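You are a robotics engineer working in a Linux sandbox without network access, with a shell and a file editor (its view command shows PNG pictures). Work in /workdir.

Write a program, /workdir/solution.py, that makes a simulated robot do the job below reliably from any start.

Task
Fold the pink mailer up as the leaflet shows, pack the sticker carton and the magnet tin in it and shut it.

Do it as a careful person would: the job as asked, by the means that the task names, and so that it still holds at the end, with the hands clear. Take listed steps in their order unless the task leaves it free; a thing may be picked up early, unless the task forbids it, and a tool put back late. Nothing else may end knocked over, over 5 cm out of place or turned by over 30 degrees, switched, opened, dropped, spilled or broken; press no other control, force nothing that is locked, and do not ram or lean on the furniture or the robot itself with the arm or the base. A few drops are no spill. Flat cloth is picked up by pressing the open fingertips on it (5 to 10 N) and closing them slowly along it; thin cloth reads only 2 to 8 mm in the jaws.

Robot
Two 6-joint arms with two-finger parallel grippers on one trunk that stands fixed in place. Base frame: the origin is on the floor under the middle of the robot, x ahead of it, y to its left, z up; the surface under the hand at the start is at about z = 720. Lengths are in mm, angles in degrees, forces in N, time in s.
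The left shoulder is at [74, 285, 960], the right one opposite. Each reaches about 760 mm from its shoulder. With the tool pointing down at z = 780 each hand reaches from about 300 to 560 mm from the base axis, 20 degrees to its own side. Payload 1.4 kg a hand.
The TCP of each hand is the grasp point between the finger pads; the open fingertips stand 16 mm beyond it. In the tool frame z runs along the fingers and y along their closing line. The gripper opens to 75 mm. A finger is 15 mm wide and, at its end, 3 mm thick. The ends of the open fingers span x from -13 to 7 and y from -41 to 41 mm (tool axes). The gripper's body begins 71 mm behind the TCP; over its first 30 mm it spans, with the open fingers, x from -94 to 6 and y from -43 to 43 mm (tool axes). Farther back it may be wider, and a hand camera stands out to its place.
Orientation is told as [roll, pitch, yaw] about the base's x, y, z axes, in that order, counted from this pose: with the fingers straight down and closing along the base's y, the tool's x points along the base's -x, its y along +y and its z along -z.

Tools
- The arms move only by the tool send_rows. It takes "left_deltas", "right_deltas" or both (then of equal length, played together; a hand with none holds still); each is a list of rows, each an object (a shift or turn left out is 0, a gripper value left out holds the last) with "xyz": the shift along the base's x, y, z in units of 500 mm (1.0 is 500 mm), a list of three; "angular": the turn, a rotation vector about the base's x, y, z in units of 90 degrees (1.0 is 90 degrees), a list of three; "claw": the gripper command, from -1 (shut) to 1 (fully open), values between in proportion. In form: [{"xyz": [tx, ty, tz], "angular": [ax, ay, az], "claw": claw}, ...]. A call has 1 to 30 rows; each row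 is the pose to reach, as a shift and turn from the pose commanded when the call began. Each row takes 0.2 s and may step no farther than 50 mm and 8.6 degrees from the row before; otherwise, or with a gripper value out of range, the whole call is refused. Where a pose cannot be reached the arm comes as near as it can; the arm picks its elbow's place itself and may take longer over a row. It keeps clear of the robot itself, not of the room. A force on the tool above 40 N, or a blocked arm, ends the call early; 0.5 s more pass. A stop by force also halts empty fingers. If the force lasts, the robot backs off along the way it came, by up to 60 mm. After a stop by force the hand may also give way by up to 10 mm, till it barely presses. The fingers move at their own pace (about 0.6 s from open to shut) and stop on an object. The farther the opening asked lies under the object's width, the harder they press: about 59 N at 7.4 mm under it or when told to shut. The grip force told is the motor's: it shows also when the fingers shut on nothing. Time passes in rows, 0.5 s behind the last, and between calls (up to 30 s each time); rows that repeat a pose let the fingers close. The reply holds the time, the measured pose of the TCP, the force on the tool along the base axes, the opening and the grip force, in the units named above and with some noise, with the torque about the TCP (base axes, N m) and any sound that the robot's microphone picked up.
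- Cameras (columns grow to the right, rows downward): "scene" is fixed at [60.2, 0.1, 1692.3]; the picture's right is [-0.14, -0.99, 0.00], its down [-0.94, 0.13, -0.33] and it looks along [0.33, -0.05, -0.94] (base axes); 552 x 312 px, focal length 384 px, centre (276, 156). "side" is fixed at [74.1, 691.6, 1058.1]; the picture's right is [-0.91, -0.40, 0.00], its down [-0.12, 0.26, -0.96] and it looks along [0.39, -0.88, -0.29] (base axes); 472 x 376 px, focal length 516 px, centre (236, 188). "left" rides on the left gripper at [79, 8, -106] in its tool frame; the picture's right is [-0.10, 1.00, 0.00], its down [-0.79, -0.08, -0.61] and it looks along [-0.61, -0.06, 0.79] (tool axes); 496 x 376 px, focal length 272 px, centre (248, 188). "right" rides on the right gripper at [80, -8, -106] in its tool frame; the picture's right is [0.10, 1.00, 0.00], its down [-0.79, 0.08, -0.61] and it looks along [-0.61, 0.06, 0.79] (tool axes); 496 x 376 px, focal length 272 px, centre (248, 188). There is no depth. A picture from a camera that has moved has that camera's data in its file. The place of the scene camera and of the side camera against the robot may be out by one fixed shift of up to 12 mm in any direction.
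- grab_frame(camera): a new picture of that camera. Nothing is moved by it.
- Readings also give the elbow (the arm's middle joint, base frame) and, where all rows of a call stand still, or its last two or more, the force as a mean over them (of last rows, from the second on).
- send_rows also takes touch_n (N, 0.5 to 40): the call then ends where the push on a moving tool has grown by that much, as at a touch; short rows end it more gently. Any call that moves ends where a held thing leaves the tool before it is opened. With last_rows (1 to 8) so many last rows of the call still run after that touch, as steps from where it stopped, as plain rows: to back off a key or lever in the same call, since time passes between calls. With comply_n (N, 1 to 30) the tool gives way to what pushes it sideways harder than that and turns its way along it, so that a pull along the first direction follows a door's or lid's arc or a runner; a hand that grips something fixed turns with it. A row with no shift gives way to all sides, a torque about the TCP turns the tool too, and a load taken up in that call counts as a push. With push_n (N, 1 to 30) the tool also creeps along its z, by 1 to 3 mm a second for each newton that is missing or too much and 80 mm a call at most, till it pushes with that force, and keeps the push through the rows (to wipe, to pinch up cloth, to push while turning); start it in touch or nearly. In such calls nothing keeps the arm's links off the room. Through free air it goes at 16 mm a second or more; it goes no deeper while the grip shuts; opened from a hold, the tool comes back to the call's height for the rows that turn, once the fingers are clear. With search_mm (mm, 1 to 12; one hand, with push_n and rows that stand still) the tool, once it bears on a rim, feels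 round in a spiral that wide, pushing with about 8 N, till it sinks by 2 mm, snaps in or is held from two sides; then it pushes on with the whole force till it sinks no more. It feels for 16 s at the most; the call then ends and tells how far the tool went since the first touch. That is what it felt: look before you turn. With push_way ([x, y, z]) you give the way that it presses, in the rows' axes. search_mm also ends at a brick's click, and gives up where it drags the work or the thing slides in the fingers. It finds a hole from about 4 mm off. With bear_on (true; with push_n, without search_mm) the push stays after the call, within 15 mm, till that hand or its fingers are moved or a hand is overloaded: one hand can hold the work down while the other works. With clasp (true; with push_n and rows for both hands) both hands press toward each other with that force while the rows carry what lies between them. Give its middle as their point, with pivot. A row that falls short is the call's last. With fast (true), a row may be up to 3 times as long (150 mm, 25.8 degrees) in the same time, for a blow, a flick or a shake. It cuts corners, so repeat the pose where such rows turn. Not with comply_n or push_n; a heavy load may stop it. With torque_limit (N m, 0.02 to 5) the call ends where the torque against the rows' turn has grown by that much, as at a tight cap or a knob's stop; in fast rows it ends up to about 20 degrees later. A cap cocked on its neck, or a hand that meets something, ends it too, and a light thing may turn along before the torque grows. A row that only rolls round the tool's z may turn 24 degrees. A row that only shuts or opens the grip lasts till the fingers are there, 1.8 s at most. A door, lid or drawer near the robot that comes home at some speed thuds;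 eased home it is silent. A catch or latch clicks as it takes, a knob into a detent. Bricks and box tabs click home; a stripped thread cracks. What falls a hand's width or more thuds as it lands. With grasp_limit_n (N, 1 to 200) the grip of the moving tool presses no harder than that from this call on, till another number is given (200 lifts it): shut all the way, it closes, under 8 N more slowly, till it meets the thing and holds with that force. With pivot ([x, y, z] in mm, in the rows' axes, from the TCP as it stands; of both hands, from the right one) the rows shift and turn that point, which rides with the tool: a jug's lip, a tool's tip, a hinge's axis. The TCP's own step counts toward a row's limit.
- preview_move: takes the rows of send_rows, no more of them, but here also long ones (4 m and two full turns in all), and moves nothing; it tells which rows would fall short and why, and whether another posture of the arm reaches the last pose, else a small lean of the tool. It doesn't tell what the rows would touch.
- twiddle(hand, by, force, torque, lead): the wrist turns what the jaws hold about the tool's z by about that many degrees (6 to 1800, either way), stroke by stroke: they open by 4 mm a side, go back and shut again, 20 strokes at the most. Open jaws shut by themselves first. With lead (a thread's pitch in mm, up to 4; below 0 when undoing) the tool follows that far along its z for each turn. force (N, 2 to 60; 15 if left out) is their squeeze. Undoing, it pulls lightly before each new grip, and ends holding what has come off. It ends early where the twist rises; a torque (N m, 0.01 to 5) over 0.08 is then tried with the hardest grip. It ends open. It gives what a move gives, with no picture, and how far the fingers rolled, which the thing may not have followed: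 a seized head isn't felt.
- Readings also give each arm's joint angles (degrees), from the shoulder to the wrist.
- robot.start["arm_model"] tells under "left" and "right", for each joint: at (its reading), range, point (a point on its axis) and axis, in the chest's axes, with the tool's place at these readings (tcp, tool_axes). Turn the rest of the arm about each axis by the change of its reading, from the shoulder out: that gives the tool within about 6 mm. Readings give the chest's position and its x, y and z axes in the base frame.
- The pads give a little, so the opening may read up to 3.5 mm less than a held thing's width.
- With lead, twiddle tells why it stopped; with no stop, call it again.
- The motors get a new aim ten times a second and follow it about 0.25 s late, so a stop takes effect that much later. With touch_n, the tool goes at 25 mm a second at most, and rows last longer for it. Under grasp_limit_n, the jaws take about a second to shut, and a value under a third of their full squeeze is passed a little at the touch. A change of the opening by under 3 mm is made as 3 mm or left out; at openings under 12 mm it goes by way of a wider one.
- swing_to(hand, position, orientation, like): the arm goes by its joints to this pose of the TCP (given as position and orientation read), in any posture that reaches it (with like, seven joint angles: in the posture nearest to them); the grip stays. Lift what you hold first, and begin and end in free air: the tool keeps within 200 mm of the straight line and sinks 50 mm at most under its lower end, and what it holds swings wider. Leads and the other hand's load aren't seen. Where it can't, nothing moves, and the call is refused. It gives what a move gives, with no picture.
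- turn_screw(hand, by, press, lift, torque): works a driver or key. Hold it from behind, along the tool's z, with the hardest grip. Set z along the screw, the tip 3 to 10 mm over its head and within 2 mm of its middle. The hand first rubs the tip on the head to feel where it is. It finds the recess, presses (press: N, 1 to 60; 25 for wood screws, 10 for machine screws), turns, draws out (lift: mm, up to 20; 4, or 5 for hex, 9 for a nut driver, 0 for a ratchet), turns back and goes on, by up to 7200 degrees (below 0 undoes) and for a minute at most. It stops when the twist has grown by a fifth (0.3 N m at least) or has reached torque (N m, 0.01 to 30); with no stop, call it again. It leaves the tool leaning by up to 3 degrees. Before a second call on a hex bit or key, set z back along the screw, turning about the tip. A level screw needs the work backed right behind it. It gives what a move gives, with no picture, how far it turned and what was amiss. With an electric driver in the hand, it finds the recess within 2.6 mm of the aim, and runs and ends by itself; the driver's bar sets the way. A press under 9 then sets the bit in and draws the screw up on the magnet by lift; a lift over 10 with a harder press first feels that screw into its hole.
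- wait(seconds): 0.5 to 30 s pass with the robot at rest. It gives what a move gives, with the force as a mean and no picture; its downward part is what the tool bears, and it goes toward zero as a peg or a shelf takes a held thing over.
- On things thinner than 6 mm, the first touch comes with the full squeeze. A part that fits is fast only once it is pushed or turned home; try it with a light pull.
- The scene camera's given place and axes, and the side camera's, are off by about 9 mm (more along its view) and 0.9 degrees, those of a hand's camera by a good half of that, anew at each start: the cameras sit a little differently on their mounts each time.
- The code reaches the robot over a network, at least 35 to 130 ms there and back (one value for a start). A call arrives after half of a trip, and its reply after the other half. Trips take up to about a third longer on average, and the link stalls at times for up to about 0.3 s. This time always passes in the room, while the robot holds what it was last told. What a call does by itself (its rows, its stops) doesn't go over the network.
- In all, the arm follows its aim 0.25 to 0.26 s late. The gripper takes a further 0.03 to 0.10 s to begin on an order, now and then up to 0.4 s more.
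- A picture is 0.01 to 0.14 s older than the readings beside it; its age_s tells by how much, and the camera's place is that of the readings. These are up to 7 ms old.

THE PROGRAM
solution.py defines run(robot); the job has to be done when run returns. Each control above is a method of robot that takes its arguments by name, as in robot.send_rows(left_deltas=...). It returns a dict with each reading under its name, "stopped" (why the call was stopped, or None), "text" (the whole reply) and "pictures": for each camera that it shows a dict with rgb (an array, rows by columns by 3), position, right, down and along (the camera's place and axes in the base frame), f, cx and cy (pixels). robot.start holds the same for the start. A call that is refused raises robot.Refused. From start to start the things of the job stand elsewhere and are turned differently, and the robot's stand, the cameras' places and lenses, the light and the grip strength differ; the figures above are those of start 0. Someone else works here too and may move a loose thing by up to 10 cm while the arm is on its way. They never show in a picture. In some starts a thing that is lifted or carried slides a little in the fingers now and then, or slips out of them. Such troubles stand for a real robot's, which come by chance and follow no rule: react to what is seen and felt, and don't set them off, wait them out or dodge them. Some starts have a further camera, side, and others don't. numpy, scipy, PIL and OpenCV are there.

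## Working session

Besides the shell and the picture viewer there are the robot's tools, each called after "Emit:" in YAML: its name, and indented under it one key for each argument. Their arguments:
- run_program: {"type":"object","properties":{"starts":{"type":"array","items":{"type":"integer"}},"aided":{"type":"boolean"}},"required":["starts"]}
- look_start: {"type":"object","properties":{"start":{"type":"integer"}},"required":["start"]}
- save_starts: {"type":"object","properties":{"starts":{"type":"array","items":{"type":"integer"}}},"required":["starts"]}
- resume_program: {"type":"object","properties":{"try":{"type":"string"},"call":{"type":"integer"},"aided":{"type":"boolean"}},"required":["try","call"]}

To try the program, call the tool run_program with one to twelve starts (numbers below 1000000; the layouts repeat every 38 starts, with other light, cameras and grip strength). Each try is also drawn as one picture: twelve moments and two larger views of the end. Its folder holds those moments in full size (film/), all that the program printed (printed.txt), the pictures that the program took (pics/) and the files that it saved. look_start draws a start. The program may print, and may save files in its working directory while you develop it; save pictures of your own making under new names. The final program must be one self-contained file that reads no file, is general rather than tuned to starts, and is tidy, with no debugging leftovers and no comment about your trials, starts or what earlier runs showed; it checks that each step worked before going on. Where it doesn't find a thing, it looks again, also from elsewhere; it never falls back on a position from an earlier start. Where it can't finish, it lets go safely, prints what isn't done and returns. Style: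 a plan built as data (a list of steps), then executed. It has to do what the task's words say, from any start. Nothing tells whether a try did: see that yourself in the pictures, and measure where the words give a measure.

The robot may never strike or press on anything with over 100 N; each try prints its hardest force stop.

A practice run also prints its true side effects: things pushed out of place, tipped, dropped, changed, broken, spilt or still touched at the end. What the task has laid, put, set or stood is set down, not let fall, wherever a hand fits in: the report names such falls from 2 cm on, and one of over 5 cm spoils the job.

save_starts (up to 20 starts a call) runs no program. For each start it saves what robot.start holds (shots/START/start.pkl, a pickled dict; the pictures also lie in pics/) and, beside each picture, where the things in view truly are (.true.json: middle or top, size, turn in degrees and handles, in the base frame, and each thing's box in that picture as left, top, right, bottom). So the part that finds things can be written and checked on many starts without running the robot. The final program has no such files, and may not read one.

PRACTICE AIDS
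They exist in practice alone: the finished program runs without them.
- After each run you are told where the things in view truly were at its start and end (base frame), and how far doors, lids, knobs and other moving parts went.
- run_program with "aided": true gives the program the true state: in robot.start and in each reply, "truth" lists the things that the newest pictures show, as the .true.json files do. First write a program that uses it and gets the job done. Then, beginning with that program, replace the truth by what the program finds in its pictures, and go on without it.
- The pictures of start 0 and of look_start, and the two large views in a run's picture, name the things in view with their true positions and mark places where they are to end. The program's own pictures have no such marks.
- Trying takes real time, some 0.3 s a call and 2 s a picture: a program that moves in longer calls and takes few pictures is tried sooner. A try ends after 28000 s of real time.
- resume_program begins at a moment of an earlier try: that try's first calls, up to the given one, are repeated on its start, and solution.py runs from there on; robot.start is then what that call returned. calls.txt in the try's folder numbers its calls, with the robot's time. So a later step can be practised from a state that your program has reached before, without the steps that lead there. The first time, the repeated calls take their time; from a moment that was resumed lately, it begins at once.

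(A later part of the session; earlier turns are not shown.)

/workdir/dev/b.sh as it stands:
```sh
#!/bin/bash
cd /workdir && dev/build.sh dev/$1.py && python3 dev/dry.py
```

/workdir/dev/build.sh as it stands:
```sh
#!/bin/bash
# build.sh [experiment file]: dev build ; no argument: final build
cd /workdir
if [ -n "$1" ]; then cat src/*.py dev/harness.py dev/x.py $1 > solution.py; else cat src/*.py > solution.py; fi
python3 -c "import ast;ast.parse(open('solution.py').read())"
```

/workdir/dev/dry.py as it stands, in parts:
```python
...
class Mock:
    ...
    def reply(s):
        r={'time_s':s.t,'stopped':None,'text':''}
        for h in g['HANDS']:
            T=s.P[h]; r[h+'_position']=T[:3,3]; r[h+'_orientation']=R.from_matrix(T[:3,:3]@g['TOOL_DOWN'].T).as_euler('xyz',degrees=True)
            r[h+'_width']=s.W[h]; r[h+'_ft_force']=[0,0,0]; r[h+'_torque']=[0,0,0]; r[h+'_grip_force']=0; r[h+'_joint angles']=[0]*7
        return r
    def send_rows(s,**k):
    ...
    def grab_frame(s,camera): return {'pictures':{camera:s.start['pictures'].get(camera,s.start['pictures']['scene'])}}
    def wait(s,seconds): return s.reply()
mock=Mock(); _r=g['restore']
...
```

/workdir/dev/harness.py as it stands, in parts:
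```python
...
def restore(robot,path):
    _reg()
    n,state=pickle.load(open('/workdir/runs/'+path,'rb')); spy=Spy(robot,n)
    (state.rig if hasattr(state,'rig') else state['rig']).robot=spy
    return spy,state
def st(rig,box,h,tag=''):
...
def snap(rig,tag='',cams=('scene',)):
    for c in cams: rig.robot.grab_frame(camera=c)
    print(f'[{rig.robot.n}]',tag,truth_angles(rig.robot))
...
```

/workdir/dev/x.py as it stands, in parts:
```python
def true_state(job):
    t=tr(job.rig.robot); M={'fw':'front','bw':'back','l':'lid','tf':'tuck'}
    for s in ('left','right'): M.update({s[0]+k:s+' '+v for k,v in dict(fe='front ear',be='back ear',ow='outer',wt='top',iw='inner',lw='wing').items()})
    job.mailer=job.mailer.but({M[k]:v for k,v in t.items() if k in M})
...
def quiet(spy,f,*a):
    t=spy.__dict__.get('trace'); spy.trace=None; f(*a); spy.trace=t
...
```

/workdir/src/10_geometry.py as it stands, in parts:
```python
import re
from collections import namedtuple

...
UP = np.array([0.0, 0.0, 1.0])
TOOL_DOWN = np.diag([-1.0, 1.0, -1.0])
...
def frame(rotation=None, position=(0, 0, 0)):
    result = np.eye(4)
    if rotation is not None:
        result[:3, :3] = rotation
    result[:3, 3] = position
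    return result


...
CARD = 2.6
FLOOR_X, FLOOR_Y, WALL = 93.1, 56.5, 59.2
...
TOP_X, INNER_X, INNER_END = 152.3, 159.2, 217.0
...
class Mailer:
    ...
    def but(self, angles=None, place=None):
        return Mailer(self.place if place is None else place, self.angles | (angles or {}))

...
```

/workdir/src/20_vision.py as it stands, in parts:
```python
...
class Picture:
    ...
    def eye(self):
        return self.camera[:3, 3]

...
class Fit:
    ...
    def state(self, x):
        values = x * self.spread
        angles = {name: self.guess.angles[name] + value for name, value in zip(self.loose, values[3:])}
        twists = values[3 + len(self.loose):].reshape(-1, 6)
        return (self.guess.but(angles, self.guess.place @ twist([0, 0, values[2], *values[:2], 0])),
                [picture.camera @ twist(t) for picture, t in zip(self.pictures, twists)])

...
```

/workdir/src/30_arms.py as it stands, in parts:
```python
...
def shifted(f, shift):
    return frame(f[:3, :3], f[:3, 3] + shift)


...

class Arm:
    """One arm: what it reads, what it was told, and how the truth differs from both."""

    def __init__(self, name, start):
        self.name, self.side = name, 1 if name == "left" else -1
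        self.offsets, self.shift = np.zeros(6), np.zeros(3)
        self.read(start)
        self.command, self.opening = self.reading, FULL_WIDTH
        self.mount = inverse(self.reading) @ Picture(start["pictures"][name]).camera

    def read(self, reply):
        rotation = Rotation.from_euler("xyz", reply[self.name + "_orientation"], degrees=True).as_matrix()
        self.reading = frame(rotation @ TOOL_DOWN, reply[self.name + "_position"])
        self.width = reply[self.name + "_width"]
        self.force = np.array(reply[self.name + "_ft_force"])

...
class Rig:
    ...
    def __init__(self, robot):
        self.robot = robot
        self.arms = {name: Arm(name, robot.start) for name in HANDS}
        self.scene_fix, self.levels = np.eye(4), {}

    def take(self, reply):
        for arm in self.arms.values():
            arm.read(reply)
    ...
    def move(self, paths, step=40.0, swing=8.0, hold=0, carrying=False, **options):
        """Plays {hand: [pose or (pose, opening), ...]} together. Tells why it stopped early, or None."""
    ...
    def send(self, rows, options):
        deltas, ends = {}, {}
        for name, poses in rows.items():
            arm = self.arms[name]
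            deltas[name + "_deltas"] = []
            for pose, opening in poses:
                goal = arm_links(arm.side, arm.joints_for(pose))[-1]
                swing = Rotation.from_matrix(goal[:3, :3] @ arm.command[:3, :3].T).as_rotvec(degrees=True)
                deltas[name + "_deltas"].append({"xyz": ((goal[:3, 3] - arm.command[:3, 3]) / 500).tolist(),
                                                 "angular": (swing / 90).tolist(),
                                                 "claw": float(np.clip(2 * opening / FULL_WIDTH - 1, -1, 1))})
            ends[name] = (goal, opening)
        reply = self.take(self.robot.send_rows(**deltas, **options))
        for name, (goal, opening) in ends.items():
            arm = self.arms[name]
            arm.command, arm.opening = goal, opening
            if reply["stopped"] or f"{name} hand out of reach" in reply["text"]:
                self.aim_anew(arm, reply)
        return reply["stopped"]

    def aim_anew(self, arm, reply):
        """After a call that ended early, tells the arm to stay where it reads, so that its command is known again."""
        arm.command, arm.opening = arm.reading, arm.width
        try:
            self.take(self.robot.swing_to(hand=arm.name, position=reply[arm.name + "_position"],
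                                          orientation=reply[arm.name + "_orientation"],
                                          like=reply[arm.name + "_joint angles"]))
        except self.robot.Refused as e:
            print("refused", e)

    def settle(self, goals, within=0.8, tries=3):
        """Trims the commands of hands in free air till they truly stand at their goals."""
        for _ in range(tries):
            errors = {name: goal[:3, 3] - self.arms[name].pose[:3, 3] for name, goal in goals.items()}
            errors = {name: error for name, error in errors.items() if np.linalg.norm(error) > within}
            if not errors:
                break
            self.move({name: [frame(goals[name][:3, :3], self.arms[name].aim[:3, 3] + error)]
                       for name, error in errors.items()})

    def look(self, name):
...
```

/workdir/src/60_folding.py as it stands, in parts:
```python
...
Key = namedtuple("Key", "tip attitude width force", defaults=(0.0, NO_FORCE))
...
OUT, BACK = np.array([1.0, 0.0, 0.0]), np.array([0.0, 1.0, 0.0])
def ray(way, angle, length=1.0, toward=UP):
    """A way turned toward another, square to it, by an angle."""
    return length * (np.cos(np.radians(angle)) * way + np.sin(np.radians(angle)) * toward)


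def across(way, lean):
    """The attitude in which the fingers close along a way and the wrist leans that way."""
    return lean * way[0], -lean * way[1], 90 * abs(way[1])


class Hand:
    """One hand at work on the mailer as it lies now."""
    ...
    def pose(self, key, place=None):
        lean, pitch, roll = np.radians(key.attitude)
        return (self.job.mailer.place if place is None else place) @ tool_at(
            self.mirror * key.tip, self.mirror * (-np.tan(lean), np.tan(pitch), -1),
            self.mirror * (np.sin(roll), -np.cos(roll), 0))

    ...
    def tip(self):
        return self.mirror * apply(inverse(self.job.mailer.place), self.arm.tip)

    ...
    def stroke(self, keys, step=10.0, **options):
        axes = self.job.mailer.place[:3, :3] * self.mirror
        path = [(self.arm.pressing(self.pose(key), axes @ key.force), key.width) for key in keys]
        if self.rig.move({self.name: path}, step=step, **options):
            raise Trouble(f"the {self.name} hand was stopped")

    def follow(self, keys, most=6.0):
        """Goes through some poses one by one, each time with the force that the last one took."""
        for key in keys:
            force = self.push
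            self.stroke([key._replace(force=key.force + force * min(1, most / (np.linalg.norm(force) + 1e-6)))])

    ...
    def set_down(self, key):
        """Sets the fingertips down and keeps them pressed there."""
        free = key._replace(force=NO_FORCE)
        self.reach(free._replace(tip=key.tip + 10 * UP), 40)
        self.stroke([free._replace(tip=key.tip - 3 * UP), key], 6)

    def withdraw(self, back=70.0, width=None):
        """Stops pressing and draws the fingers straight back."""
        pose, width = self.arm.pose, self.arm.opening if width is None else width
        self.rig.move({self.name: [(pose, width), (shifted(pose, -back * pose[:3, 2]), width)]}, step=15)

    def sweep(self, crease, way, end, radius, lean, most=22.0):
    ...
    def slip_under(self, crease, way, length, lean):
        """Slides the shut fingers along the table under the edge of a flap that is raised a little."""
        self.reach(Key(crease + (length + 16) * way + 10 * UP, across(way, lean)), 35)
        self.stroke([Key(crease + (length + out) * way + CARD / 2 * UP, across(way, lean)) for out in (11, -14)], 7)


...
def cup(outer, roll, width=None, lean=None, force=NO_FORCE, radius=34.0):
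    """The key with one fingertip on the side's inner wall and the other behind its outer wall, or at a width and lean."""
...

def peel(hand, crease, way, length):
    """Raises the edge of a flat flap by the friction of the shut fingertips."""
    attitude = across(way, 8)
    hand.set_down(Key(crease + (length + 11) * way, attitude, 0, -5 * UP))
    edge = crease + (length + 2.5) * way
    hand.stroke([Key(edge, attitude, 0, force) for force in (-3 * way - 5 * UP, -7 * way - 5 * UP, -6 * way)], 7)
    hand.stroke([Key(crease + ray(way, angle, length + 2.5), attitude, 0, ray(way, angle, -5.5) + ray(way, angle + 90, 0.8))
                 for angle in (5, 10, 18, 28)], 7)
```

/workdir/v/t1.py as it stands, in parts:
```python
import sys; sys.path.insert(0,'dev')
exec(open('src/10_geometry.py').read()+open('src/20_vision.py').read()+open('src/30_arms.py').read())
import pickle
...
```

```bash
cd /workdir
python3 - <<'E'
s=open('src/30_arms.py').read()
old=s[s.index("        reply = self.take(self.robot.send_rows(**deltas, **options))"):s.index("    def settle(")]
new='''        reply = self.take(self.robot.send_rows(**deltas, **options))
        resting = {name: [(arm.aim, arm.opening)] for name, arm in self.arms.items() if name not in rows}
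        for name, arm in self.arms.items():
            arm.command, arm.opening = ends.get(name, (arm.command, arm.opening))
            if reply["stopped"] or f"{name} hand out of reach" in reply["text"]:
                self.aim_anew(arm, reply)
        if resting and "left the tool" in (reply["stopped"] or ""):
            self.move(resting, step=12)
        return reply["stopped"]

    def aim_anew(self, arm, reply):
        """After a call that ended early, tells an arm to stay where it reads, so that its command is known again."""
        arm.command = read_pose(reply, arm.name)
        arm.opening = min(arm.opening, arm.width) if reply[arm.name + "_grip_force"] > 4 else arm.width
        with contextlib.suppress(self.robot.Refused):
            self.take(self.robot.swing_to(hand=arm.name, position=reply[arm.name + "_position"],
                                          orientation=reply[arm.name + "_orientation"],
                                          like=reply[arm.name + "_joint angles"]))

'''
s=s.replace(old,new)
s=s.replace('''    def read(self, reply):
        rotation = Rotation.from_euler("xyz", reply[self.name + "_orientation"], degrees=True).as_matrix()
        self.reading = frame(rotation @ TOOL_DOWN, reply[self.name + "_position"])
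        self.width = reply[self.name + "_width"]
''','''    def read(self, reply):
        self.reading = read_pose(reply, self.name)
        self.width, self.grip = reply[self.name + "_width"], reply[self.name + "_grip_force"]
''')
s=s.replace('''class Arm:''','''def read_pose(reply, hand):
    rotation = Rotation.from_euler("xyz", reply[hand + "_orientation"], degrees=True).as_matrix()
    return frame(rotation @ TOOL_DOWN, reply[hand + "_position"])


class Arm:''')
s=s.replace('''        self.scene_fix, self.levels = np.eye(4), {}

    def take(self, reply):
''','''        self.scene_fix, self.levels, self.clicks = np.eye(4), {}, 0

    def take(self, reply):
        self.clicks += sum(line.count("click") for line in reply["text"].splitlines() if line.startswith("heard"))
''')
open('src/30_arms.py','w').write(s)
s=open('src/10_geometry.py').read()
s=s.replace("import re\n","import contextlib\nimport re\n"); open('src/10_geometry.py','w').write(s)
s=open('src/60_folding.py').read()
s=s.replace('''        pose, width = self.arm.pose, self.arm.opening if width is None else width
        self.rig.move({self.name: [(pose, width), (shifted(pose, -back * pose[:3, 2]), width)]}, step=15)
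''','''        pose = self.arm.pose
        if width is not None:
            self.rig.move({self.name: [pose]}, step=15)
            self.grip(width)
        self.rig.move({self.name: [pose, shifted(pose, -back * pose[:3, 2])]}, step=15)

    def grip(self, width, **options):
        self.rig.move({self.name: [(self.arm.aim, width)]}, hold=2, **options)
''')
s+='''

def roll_side(job, hand):
    """Raises a side's outer wall, rolls its inner wall over the ears and presses the tabs into their slots."""
    def astride(width, height, down=0.0):
        return Key(np.array([FLOOR_X + CARD / 2 - width / 2, 0, height]), (0, 12, 0), width, -down * UP)

    peel(hand, (TOP_X + INNER_X) / 2 * OUT, OUT, 61)
    hand.stroke([cup(12, 25, 0, 30, -2 * OUT, 48)])
    hand.follow([cup(25, 30, 0, 50), cup(50, 35, 0, 52), cup(68, 40, 30, 55), cup(80, 50, 55, 55), cup(85, 65, 62, 55)]
                + [cup(*angles) for angles in ((86, 80), (87, 95), (87, 110), (88, 125), (90, 140), (90, 152))])
    hand.stroke([astride(32, 22, 5), astride(32, 15, 3)])
    hand.stroke([astride(14, 15)._replace(width=32)])
    hand.grip(7.3)
    clicks = job.rig.clicks
    for down in (10, 16, 21, 26):
        hand.stroke([astride(9.5, 8, down)._replace(width=7.3)])
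        if job.rig.clicks > clicks or hand.tip[2] < 6:
            break
    hand.withdraw(68, 20)
    hand.set_down(Key(np.array([88.5, 0, 63]), (0, 12, 0), 0, -20 * UP))
    hand.withdraw(30)
    job.mailer = job.mailer.but({f"{hand.name} {part}": 90.0 for part in ("outer", "top", "inner")})
'''
open('src/60_folding.py','w').write(s)
s=open('dev/harness.py').read()
s=s.replace("""    (state.rig if hasattr(state,'rig') else state['rig']).robot=spy
""","""    state.rig.robot=spy; state.rig.__dict__.setdefault('clicks',0)
""")
open('dev/harness.py','w').write(s)
s=open('dev/dry.py').read()
s=s.replace("    def wait(s,seconds)","    def swing_to(s,**k): return s.reply()\n    def wait(s,seconds)")
open('dev/dry.py','w').write(s)
E
cat > dev/e29.py <<'E'
def run(robot):
    spy,job=restore(robot,'052_start19/ck_0303.pkl'); rig=job.rig; snap(rig); true_state(job)
    L,R=Hand(job,'left'),Hand(job,'right')
    L.withdraw(80,26); look(job,'free'); spy.trace=job
    quiet(spy,hold_floor,R); roll_side(job,L); R.withdraw(80)
    look(job,'sides')
E
dev/b.sh e29
```

```text
dry ok t=57 []
```

Emit:
resume_program:
  try: "052_start19"
  call: 303
  aided: true

```text
start 19: the program ran to its end; ended at 522 s after 57 calls; force stops 0; side effects: none; picture: runs/053_start19/film.png
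truly, at the start (base frame, mm): pink mailer middle [436.0, -38.0, 721.0], turned -84.0 degrees; sticker carton middle [576.0, 327.0, 728.0], turned -65.0 degrees; pink mailer inside top [440.0, -37.0, 723.0], turned -84.0 degrees; magnet tin middle [585.0, -243.0, 728.0], turned -157.0 degrees; pink mailer left front ear middle [339.0, 67.0, 721.0], turned to -0.0 degrees (shut 90.0, open 0.0); pink mailer left inner wall middle [415.0, 149.0, 721.0], turned to 0.0 degrees (shut 90.0, open 0.0); pink mailer left wall top middle [418.0, 117.0, 721.0], turned to 0.0 degrees (shut 90.0, open 0.0); pink mailer left outer wall middle [422.0, 85.0, 721.0], turned to -0.0 degrees (shut 90.0, open 0.0); pink mailer front wall middle [351.0, -47.0, 721.0], turned to -0.0 degrees (shut 90.0, open 0.0); pink mailer left back ear middle [507.0, 86.0, 721.0], turned to 0.0 degrees (shut 90.0, open 0.0); pink mailer back wall middle [521.0, -28.0, 721.0], turned to -0.0 degrees (shut 90.0, open 0.0); pink mailer left lid wing middle [594.0, 85.0, 721.0], turned to 0.0 degrees (shut 90.0, open 0.0); pink mailer right front ear middle [365.0, -161.0, 721.0], turned to 0.0 degrees (shut 90.0, open 0.0); pink mailer right outer wall middle [450.0, -160.0, 721.0], turned to -0.0 degrees (shut 90.0, open 0.0); pink mailer right inner wall middle [457.0, -225.0, 721.0], turned to 0.0 degrees (shut 90.0, open 0.0); pink mailer lid middle [605.0, -19.0, 721.0], turned to 0.0 degrees (shut 90.0, open 0.0)
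truly, at the end (base frame, mm): pink mailer middle [422.0, 3.0, 721.0], turned -96.0 degrees; sticker carton middle [576.0, 327.0, 728.0], turned -65.0 degrees; pink mailer inside top [426.0, 3.0, 723.0], turned -96.0 degrees; magnet tin middle [585.0, -243.0, 728.0], turned -157.0 degrees; pink mailer right wall top middle [413.0, -86.0, 781.0], turned to 86.8 degrees (shut 90.0, open 0.0); pink mailer right lid wing middle [502.0, -109.0, 826.0], turned to 0.0 degrees (shut 90.0, open 0.0); pink mailer right outer wall middle [413.0, -90.0, 751.0], turned to 89.5 degrees (shut 90.0, open 0.0); pink mailer right inner wall middle [413.0, -83.0, 752.0], turned to 92.5 degrees (shut 90.0, open 0.0); pink mailer left front ear middle [401.0, 98.0, 749.0], turned to 85.7 degrees (shut 90.0, open 0.0); pink mailer left lid wing middle [523.0, 97.0, 826.0], turned to -0.3 degrees (shut 90.0, open 0.0); pink mailer lid middle [512.0, -6.0, 825.0], turned to -33.0 degrees (shut 90.0, open 0.0); pink mailer left back ear middle [465.0, 93.0, 751.0], turned to 80.7 degrees (shut 90.0, open 0.0); pink mailer tuck flap middle [553.0, -10.0, 894.0], turned to 12.9 degrees (shut 90.0, open 0.0); pink mailer front wall middle [367.0, 9.0, 751.0], turned to 91.2 degrees (shut 90.0, open 0.0); pink mailer left outer wall middle [435.0, 126.0, 722.0], turned to 0.2 degrees (shut 90.0, open 0.0); pink mailer left wall top middle [438.0, 158.0, 722.0], turned to -0.3 degrees (shut 90.0, open 0.0)
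truly, parts that move: pink mailer left front ear turns from 90 (shut) to 0 (open) degrees: -0 at the start, -0 to 89 on the way, 85.7 at the end; pink mailer left inner wall turns from 90 (shut) to 0 (open) degrees: 0 at the start, -0.2 to 7 on the way, -0.2 at the end; pink mailer left wall top turns from 90 (shut) to 0 (open) degrees: 0 at the start, -0.3 to 7.5 on the way, -0.3 at the end; pink mailer left outer wall turns from 90 (shut) to 0 (open) degrees: -0 at the start, -0 to 5.3 on the way, 0.2 at the end; pink mailer front wall turns from 90 (shut) to 0 (open) degrees: -0 at the start, -0 to 91.3 on the way, 91.2 at the end; pink mailer left back ear turns from 90 (shut) to 0 (open) degrees: 0 at the start, 0 to 91.7 on the way, 80.7 at the end; pink mailer back wall turns from 90 (shut) to 0 (open) degrees: -0 at the start, -0 to 87.8 on the way, 87.8 at the end; pink mailer left lid wing turns from 90 (shut) to 0 (open) degrees: 0 at the start, -0.3 to 0 on the way, -0.3 at the end
[304]  box [421.0, 6.0, 722.0] yaw -95.0 tilt 0 bw=88 lbe=91 lfe=88 liw=-0 llw=-0 low=0 lwt=0 rfe=90 riw=92 rlw=0 row=90 rwt=87
[316] free seen [420.6   4.5] -95.8 front=88 back=88 lid=-34 tuck=12 lt=-1 lfe=88 lbe=80 lw=0 ro=89 rt=122 ri=63 rfe=72 rbe=83 share 0.77 n 809
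     true box [422.0, 3.0, 721.0] yaw -96.0 tilt 0 fw=88 lbe=81 lfe=88 l=-33 rfe=90 riw=92 row=90 rwt=87 tf=13
== checkpoint 316 free t=461.0
  322 l(-228,-0,12.4) w0 F(-0,-0,-0) | riw=92 rfe=90 fw=88 row=90 rwt=87 bw=88 lfe=88 lbe=81 l=-33 x=422 y=3 yaw=-96
  324 l(-229,-2,-4.8) w0 F(-0,-0,-3) | 
  325 l(-214,-2,-1.6) w0 F(5,0,1) | 
  326 l(-210,-2,22.6) w0 F(4,-0,2) | liw=7 lwt=8 low=5
  327 l(-187,-4,43.5) w0 F(-0,0,1) | liw=-0 lwt=-0 low=0
  328 l(-171,1,64.0) w0 F(-1,-0,0) | 
  329 l(-141,-2,82.9) w0 F(-0,0,1) | 
  330 l(-116,3,87.3) w30 F(0,-0,-0) | 
  331 l(-96,0,74.0) w56 F(0,-0,-1) | 
  332 l(-83,-1,60.3) w62 F(0,-0,-1) | 
  333 l(-78,-1,51.2) w60 F(1,0,-1) | 
  334 l(-76,-1,43.3) w53 F(-0,0,0) | 
  335 l(-75,-1,39.8) w47 F(-1,-0,1) | 
  336 l(-80,-0,34.8) w40 F(-1,-0,1) | 
  337 l(-83,-2,30.3) w33 F(-1,-0,2) | 
  338 l(-83,-1,32.6) w26 F(-0,0,0) | lbe=82
  339 l(-82,-7,8.1) w33 F(0,0,-0) | lbe=81
  340 l(-86,-4,10.8) w33 F(-0,0,2) | 
  341 l(-88,-4,10.4) w7 F(-0,0,2) | lbe=89
  342 l(-92,-11,-0.7) w7 F(-0,0,-7) | lbe=85
  343 l(-90,-11,0.7) w7 F(-0,0,-1) | 
  344 l(-94,-12,0.7) w20 F(0,0,-1) | lbe=81
  345 l(-93,-24,61.4) w20 F(0,-1,3) | 
  347 l(-87,1,75.2) w0 F(-0,0,-1) | 
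  349 l(-94,-11,44.2) w0 F(-0,-1,-13) | lfe=86 fw=91
  350 l(-93,-18,69.8) w0 F(-0,-0,2) | 
  351 r(46,-41,70.9) w30 F(0,-0,1) | 
[360] sides seen [421.5   5.5] -95.8 front=90 back=88 lid=-34 tuck=12 lo=-0 lt=1 li=-1 lfe=85 lbe=80 lw=1 ro=89 rt=129 ri=72 rfe=94 rbe=83 share 0.74 n 762
     true box [422.0, 3.0, 721.0] yaw -96.0 tilt 0 fw=91 lbe=81 lfe=86 l=-33 riw=92 row=90 rwt=87 tf=13
== checkpoint 360 sides t=521.3
```

```bash
cd /workdir; python3 - <<'E'
s=open('src/60_folding.py').read()
old=s[s.index("def peel("):s.index("def roll_side(")]
new='''def peel(hand, crease, way, length):
    """Raises the edge of a flat flap by the friction of the shut fingertips, and leans them over till they slip under it."""
    attitude = across(way, 8)
    hand.set_down(Key(crease + (length + 11) * way, attitude, 0, -5 * UP))
    edge = crease + (length + 2.5) * way
    hand.stroke([Key(edge, attitude, 0, force) for force in (-3 * way - 5 * UP, -8 * way - 5 * UP, -7 * way)], 7)
    hand.stroke([Key(crease + ray(way, angle, length + 2.5), across(way, lean), 0, ray(way, angle / 2, -7) + 0.8 * UP)
                 for angle, lean in ((5, 8), (10, 8), (18, 10), (20, 22))], 7)
    hand.stroke([Key(crease + ray(way, 18, length), across(way, lean), 0, -force * way) for lean, force in ((35, 6), (50, 4))], 7)


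'''
s=s.replace(old,new)
s=s.replace('''    hand.stroke([cup(12, 25, 0, 30, -2 * OUT, 48)])
    hand.follow([cup(25, 30, 0, 50), cup(50, 35, 0, 52),''','''    hand.stroke([cup(25, 30, 0, 50, -2.5 * OUT)])
    hand.follow([cup(50, 35, 0, 52),''')
s=s.replace('''    hand.grip(7.3)
    clicks''','''    hand.grip(7.3)
    if hand.arm.width < 8.2:
        return hand.withdraw(68, 20)
    clicks''')
open('src/60_folding.py','w').write(s)
E
cat > dev/e29.py <<'E'
def run(robot):
    spy,job=restore(robot,'053_start19/ck_0316.pkl'); rig=job.rig; snap(rig); true_state(job)
    L,R=Hand(job,'left'),Hand(job,'right')
    spy.trace=job
    quiet(spy,hold_floor,R); roll_side(job,L); R.withdraw(80)
    look(job,'sides')
E
dev/b.sh e29
```

```text
dry ok t=41 []
```

Emit:
resume_program:
  try: "053_start19"
  call: 316
  aided: true

```text
start 19: the program ran to its end; ended at 513 s after 40 calls; force stops 0; side effects: none; picture: runs/054_start19/film.png
truly, at the start (base frame, mm): pink mailer middle [436.0, -38.0, 721.0], turned -84.0 degrees; sticker carton middle [576.0, 327.0, 728.0], turned -65.0 degrees; pink mailer inside top [440.0, -37.0, 723.0], turned -84.0 degrees; magnet tin middle [585.0, -243.0, 728.0], turned -157.0 degrees; pink mailer left front ear middle [339.0, 67.0, 721.0], turned to -0.0 degrees (shut 90.0, open 0.0); pink mailer left inner wall middle [415.0, 149.0, 721.0], turned to 0.0 degrees (shut 90.0, open 0.0); pink mailer left wall top middle [418.0, 117.0, 721.0], turned to 0.0 degrees (shut 90.0, open 0.0); pink mailer left outer wall middle [422.0, 85.0, 721.0], turned to -0.0 degrees (shut 90.0, open 0.0); pink mailer front wall middle [351.0, -47.0, 721.0], turned to -0.0 degrees (shut 90.0, open 0.0); pink mailer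 left back ear middle [507.0, 86.0, 721.0], turned to 0.0 degrees (shut 90.0, open 0.0); pink mailer back wall middle [521.0, -28.0, 721.0], turned to -0.0 degrees (shut 90.0, open 0.0); pink mailer left lid wing middle [594.0, 85.0, 721.0], turned to 0.0 degrees (shut 90.0, open 0.0); pink mailer right front ear middle [365.0, -161.0, 721.0], turned to 0.0 degrees (shut 90.0, open 0.0); pink mailer right outer wall middle [450.0, -160.0, 721.0], turned to -0.0 degrees (shut 90.0, open 0.0); pink mailer right inner wall middle [457.0, -225.0, 721.0], turned to 0.0 degrees (shut 90.0, open 0.0); pink mailer lid middle [605.0, -19.0, 721.0], turned to 0.0 degrees (shut 90.0, open 0.0)
truly, at the end (base frame, mm): pink mailer middle [422.0, 3.0, 721.0], turned -96.0 degrees; sticker carton middle [576.0, 327.0, 728.0], turned -65.0 degrees; pink mailer inside top [426.0, 3.0, 723.0], turned -96.0 degrees; magnet tin middle [585.0, -243.0, 728.0], turned -157.0 degrees; pink mailer right wall top middle [413.0, -86.0, 781.0], turned to 86.8 degrees (shut 90.0, open 0.0); pink mailer right lid wing middle [502.0, -109.0, 826.0], turned to 0.0 degrees (shut 90.0, open 0.0); pink mailer right front ear middle [381.0, -83.0, 750.0], turned to 89.5 degrees (shut 90.0, open 0.0); pink mailer right outer wall middle [413.0, -90.0, 751.0], turned to 89.5 degrees (shut 90.0, open 0.0); pink mailer right inner wall middle [413.0, -83.0, 752.0], turned to 92.5 degrees (shut 90.0, open 0.0); pink mailer left front ear middle [399.0, 97.0, 750.0], turned to 88.7 degrees (shut 90.0, open 0.0); pink mailer left lid wing middle [523.0, 97.0, 826.0], turned to -0.3 degrees (shut 90.0, open 0.0); pink mailer left back ear middle [465.0, 93.0, 751.0], turned to 80.7 degrees (shut 90.0,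 open 0.0); pink mailer lid middle [512.0, -6.0, 825.0], turned to -32.9 degrees (shut 90.0, open 0.0); pink mailer front wall middle [365.0, 9.0, 751.0], turned to 88.2 degrees (shut 90.0, open 0.0); pink mailer left outer wall middle [435.0, 126.0, 722.0], turned to 0.5 degrees (shut 90.0, open 0.0); pink mailer tuck flap middle [553.0, -10.0, 894.0], turned to 12.9 degrees (shut 90.0, open 0.0)
truly, parts that move: pink mailer left front ear turns from 90 (shut) to 0 (open) degrees: -0 at the start, -0 to 89.1 on the way, 88.7 at the end; pink mailer left inner wall turns from 90 (shut) to 0 (open) degrees: 0 at the start, -0.3 to 10.4 on the way, -0.3 at the end; pink mailer left wall top turns from 90 (shut) to 0 (open) degrees: 0 at the start, -0.4 to 10.6 on the way, -0.4 at the end; pink mailer left outer wall turns from 90 (shut) to 0 (open) degrees: -0 at the start, -0 to 4.2 on the way, 0.5 at the end; pink mailer front wall turns from 90 (shut) to 0 (open) degrees: -0 at the start, -0 to 88.2 on the way, 88.2 at the end; pink mailer left back ear turns from 90 (shut) to 0 (open) degrees: 0 at the start, 0 to 91.7 on the way, 80.7 at the end; pink mailer back wall turns from 90 (shut) to 0 (open) degrees: -0 at the start, -0 to 87.8 on the way, 87.8 at the end; pink mailer left lid wing turns from 90 (shut) to 0 (open) degrees: 0 at the start, -0.3 to 0 on the way, -0.3 at the end
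[317]  box [422.0, 3.0, 721.0] yaw -96.0 tilt 0 fw=88 lbe=81 lfe=88 llw=-0 low=0 l=-33 rfe=90 riw=92 rlw=0 row=90 rwt=87 tf=13
  323 l(-227,-1,12.3) w0 F(-0,0,-1) | riw=92 rfe=90 row=90 fw=88 rwt=87 bw=88 lfe=88 lbe=81 l=-33 x=422 y=3 yaw=-96
  325 l(-228,-1,-4.8) w0 F(-0,-0,-3) | 
  326 l(-214,-2,-2.1) w0 F(6,0,1) | 
  327 l(-208,-3,26.5) w0 F(6,0,-1) | liw=10 lwt=11 low=4
  328 l(-198,-4,26.3) w0 F(-0,0,1) | liw=-0 lwt=-0 low=0
  329 l(-164,-3,60.0) w0 F(-0,0,0) | 
  330 l(-139,-1,84.9) w0 F(0,0,0) | 
  331 l(-117,3,85.6) w30 F(1,0,-0) | 
  332 l(-94,1,74.2) w56 F(1,0,-1) | 
  333 l(-82,1,62.0) w62 F(1,0,-1) | 
  334 l(-78,1,51.9) w60 F(0,-0,-1) | lbe=82
  335 l(-77,-2,41.5) w53 F(-0,-0,1) | lbe=81
  336 l(-77,-1,39.6) w47 F(-1,-0,1) | 
  337 l(-80,-3,33.8) w41 F(-1,0,1) | 
  338 l(-81,0,32.4) w33 F(-0,0,1) | 
  339 l(-82,-1,31.2) w26 F(-0,0,1) | lbe=83
  340 l(-82,-8,7.7) w32 F(0,0,-0) | lbe=81
  341 l(-87,-3,12.8) w32 F(-0,0,1) | 
  342 l(-87,-3,12.6) w8 F(-0,0,1) | lbe=89
  343 l(-87,-4,11.7) w8 F(0,-0,0) | 
  344 l(-87,-4,11.7) w20 F(-0,-0,0) | lbe=82
  345 l(-88,-19,74.9) w20 F(-0,-0,2) | lbe=81
   [346] ['right hand out of reach, approached as far as the arm can: row 7 (row 7: the arm would meet the other arm; short by 6.0 mm and 1.0 degrees)']
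  346 r(41,-12,2.9) w30 F(0,0,0) | 
[355] sides seen [422.2   4.9] -95.8 front=88 back=88 lid=-33 tuck=13 lo=0 lt=-0 li=-1 lfe=89 lbe=80 lw=-0 ro=89 rt=97 ri=90 rfe=63 rbe=82 share 0.76 n 792
     true box [422.0, 3.0, 721.0] yaw -96.0 tilt 0 fw=88 lbe=81 lfe=89 l=-33 rfe=90 riw=92 row=90 rwt=87 tf=13
== checkpoint 355 sides t=511.7
```

```bash
cd /workdir
python3 - <<'E'
s=open('src/60_folding.py').read()
old=s[s.index("def peel("):s.index("def roll_side(")]
new='''def peel(hand, crease, way, length):
    """Creases a flat flap by the friction of the shut fingertips on its edge, so that it stays raised a little."""
    attitude = across(way, 4)
    hand.set_down(Key(crease + (length + 11) * way, attitude, 0, -5 * UP))
    edge = crease + (length + 2.5) * way
    hand.stroke([Key(edge, attitude, 0, force) for force in (-3 * way - 5 * UP, -8 * way - 5 * UP, -8 * way)], 7)
    for angles in ((5, 10, 18), (28, 38), (48, 58), (68,)):
      hand.stroke([Key(crease + ray(way, angle, length + 2.5), attitude, 0, ray(way, angle, -8) + ray(way, angle + 90, 1.5))
                 for angle in angles], 7)
    hand.stroke([Key(crease + ray(way, angle, length + out), attitude) for angle, out in ((66, 6), (45, 22))], 12)


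'''
s=s.replace(old,new)
s=s.replace('''    hand.stroke([cup(25, 30, 0, 50, -2.5 * OUT)])
''','''    job.mailer = job.mailer.but({f"{hand.name} top": 15.0, f"{hand.name} inner": 15.0})
    hand.slip_under((TOP_X + INNER_X) / 2 * OUT, OUT, 61, 50)
    hand.stroke([cup(8, 30, 0, 50, -OUT), cup(25, 30, 0, 50, -2 * OUT)])
''')
open('src/60_folding.py','w').write(s)
E
sed -i 's/roll_side(job,L); R.withdraw(80)/roll_side(job,L); job.go("left",PARKED["left"]); R.withdraw(80)/' dev/e29.py
dev/b.sh e29
```

```text
dry ok t=52 []
```

Emit:
resume_program:
  try: "053_start19"
  call: 316
  aided: true

```text
start 19: the program ran to its end; ended at 541 s after 57 calls; force stops 0; side effects: none; picture: runs/055_start19/film.png
truly, at the start (base frame, mm): pink mailer middle [436.0, -38.0, 721.0], turned -84.0 degrees; sticker carton middle [576.0, 327.0, 728.0], turned -65.0 degrees; pink mailer inside top [440.0, -37.0, 723.0], turned -84.0 degrees; magnet tin middle [585.0, -243.0, 728.0], turned -157.0 degrees; pink mailer left front ear middle [339.0, 67.0, 721.0], turned to -0.0 degrees (shut 90.0, open 0.0); pink mailer left inner wall middle [415.0, 149.0, 721.0], turned to 0.0 degrees (shut 90.0, open 0.0); pink mailer left wall top middle [418.0, 117.0, 721.0], turned to 0.0 degrees (shut 90.0, open 0.0); pink mailer left outer wall middle [422.0, 85.0, 721.0], turned to -0.0 degrees (shut 90.0, open 0.0); pink mailer front wall middle [351.0, -47.0, 721.0], turned to -0.0 degrees (shut 90.0, open 0.0); pink mailer left back ear middle [507.0, 86.0, 721.0], turned to 0.0 degrees (shut 90.0, open 0.0); pink mailer back wall middle [521.0, -28.0, 721.0], turned to -0.0 degrees (shut 90.0, open 0.0); pink mailer left lid wing middle [594.0, 85.0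, 721.0], turned to 0.0 degrees (shut 90.0, open 0.0); pink mailer right front ear middle [365.0, -161.0, 721.0], turned to 0.0 degrees (shut 90.0, open 0.0); pink mailer right outer wall middle [450.0, -160.0, 721.0], turned to -0.0 degrees (shut 90.0, open 0.0); pink mailer right inner wall middle [457.0, -225.0, 721.0], turned to 0.0 degrees (shut 90.0, open 0.0); pink mailer lid middle [605.0, -19.0, 721.0], turned to 0.0 degrees (shut 90.0, open 0.0)
truly, at the end (base frame, mm): pink mailer middle [422.0, 3.0, 721.0], turned -96.0 degrees; sticker carton middle [576.0, 327.0, 728.0], turned -65.0 degrees; pink mailer inside top [426.0, 3.0, 723.0], turned -96.0 degrees; magnet tin middle [585.0, -243.0, 728.0], turned -157.0 degrees; pink mailer right wall top middle [413.0, -87.0, 781.0], turned to 86.8 degrees (shut 90.0, open 0.0); pink mailer right lid wing middle [501.0, -109.0, 826.0], turned to 0.0 degrees (shut 90.0, open 0.0); pink mailer left inner wall middle [433.0, 108.0, 785.0], turned to 73.4 degrees (shut 90.0, open 0.0); pink mailer left wall top middle [436.0, 134.0, 770.0], turned to 33.3 degrees (shut 90.0, open 0.0); pink mailer right outer wall middle [413.0, -90.0, 751.0], turned to 89.5 degrees (shut 90.0, open 0.0); pink mailer right inner wall middle [413.0, -83.0, 752.0], turned to 92.5 degrees (shut 90.0, open 0.0); pink mailer left front ear middle [399.0, 96.0, 750.0], turned to 88.7 degrees (shut 90.0, open 0.0); pink mailer left lid wing middle [523.0, 97.0, 826.0], turned to -0.3 degrees (shut 90.0, open 0.0); pink mailer left outer wall middle [434.0, 115.0, 744.0], turned to 50.0 degrees (shut 90.0, open 0.0); pink mailer lid middle [512.0, -6.0, 826.0], turned to -32.9 degrees (shut 90.0, open 0.0); pink mailer tuck flap middle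 [552.0, -10.0, 895.0], turned to 12.9 degrees (shut 90.0, open 0.0); pink mailer left back ear middle [464.0, 91.0, 750.0], turned to 85.0 degrees (shut 90.0, open 0.0)
truly, parts that move: pink mailer left front ear turns from 90 (shut) to 0 (open) degrees: -0 at the start, -0 to 90 on the way, 88.7 at the end; pink mailer left inner wall turns from 90 (shut) to 0 (open) degrees: 0 at the start, 0 to 130.5 on the way, 73.4 at the end; pink mailer left wall top turns from 90 (shut) to 0 (open) degrees: 0 at the start, 0 to 60.3 on the way, 33.3 at the end; pink mailer left outer wall turns from 90 (shut) to 0 (open) degrees: -0 at the start, -0 to 90.5 on the way, 50 at the end; pink mailer front wall turns from 90 (shut) to 0 (open) degrees: -0 at the start, -0 to 88.4 on the way, 88.4 at the end; pink mailer left back ear turns from 90 (shut) to 0 (open) degrees: 0 at the start, 0 to 90 on the way, 85 at the end; pink mailer back wall turns from 90 (shut) to 0 (open) degrees: -0 at the start, -0 to 88.1 on the way, 88.1 at the end; pink mailer left lid wing turns from 90 (shut) to 0 (open) degrees: 0 at the start, -0.3 to 0 on the way, -0.3 at the end
[317]  box [422.0, 3.0, 721.0] yaw -96.0 tilt 0 fw=88 lbe=81 lfe=88 llw=-0 low=0 l=-33 rfe=90 riw=92 rlw=0 row=90 rwt=87 tf=13
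  322 l(-226,0,13.3) w0 F(-0,0,-1) | riw=92 rfe=90 fw=88 row=90 rwt=87 bw=88 lfe=88 lbe=81 l=-33 x=422 y=3 yaw=-96
  324 l(-228,-2,-5.2) w0 F(-0,0,-3) | 
  325 l(-213,-2,-3.5) w0 F(7,0,2) | 
  326 l(-211,-2,15.3) w0 F(7,0,1) | liw=7 lwt=7 low=2
  327 l(-204,-2,30.7) w0 F(7,-0,0) | liw=16 lwt=16
  328 l(-192,-2,43.1) w0 F(6,-0,-1) | liw=32 lwt=20 low=-0
  329 l(-184,-2,49.1) w0 F(5,-0,-3) | liw=42
  330 l(-217,-0,56.1) w0 F(1,-0,1) | liw=17 lwt=4
  332 l(-235,0,12.1) w0 F(1,0,-0) | 
  334 l(-205,-2,-2.1) w0 F(0,0,1) | 
  335 l(-171,-2,54.1) w0 F(1,-0,1) | liw=29 lwt=13 low=21
  336 l(-138,-2,87.9) w0 F(1,0,1) | low=46 lbe=84
  337 l(-113,3,91.4) w30 F(1,-0,-0) | liw=31 low=64 lbe=87
  338 l(-93,1,77.3) w55 F(0,-1,-1) | liw=38 lwt=17 low=74
  339 l(-82,-0,65.1) w62 F(0,-1,-3) | lwt=19 liw=41 low=81 lbe=89
  340 l(-77,-1,55.1) w60 F(0,-0,-3) | lwt=20 liw=44 low=89
  341 l(-76,-2,42.3) w54 F(-1,-0,-3) | lwt=26 low=90 liw=67 lfe=90
  342 l(-78,-2,38.8) w47 F(-1,0,-3) | liw=82
  343 l(-79,-2,32.1) w41 F(-1,-0,-2) | liw=102
  344 l(-81,-2,29.1) w33 F(-2,-0,-0) | liw=115 low=87
  345 l(-83,-1,30.0) w26 F(-1,-0,-0) | liw=125 lwt=23 low=88
  346 l(-76,-4,12.1) w32 F(-1,0,-2) | liw=130
  347 l(-79,-3,12.2) w32 F(-1,0,1) | 
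  348 l(-88,-4,11.0) w8 F(-0,0,1) | low=90 liw=123 lwt=56
  349 l(-89,-4,9.2) w8 F(-0,1,-11) | liw=121 lwt=58
  350 l(-89,-4,8.7) w8 F(-0,0,-17) | 
  351 l(-89,-5,7.7) w8 F(-0,0,-21) | 
  352 l(-90,-6,7.0) w8 F(-0,0,-26) | liw=119 lwt=60
  353 l(-88,-4,10.6) w8 F(-0,-0,-1) | 
  354 l(-88,-3,10.3) w20 F(-0,-0,-1) | lwt=55
  355 l(-90,-20,71.8) w20 F(-0,-0,1) | liw=75 lwt=33 low=54 lbe=86
  357 l(-88,0,76.2) w0 F(0,0,-1) | liw=73 low=52
  361 l(-89,-3,56.3) w0 F(-0,-0,-17) | liw=86 lwt=36 low=50
  362 l(-90,-11,81.7) w0 F(-0,-0,2) | liw=74 lwt=33
  364 r(45,-40,72.6) w30 F(0,-0,1) | 
[373] sides seen [422.8   4.1] -95.6 front=87 back=88 lid=-32 tuck=13 lo=49 lt=35 li=73 lfe=94 lbe=86 lw=-0 ro=89 rt=96 ri=92 rfe=90 rbe=82 share 0.77 n 766
     true box [422.0, 3.0, 721.0] yaw -96.0 tilt 0 lbe=85 lfe=89 liw=73 low=50 lwt=33 l=-33 riw=92 row=90 rwt=87 tf=13
== checkpoint 373 sides t=540.5
```

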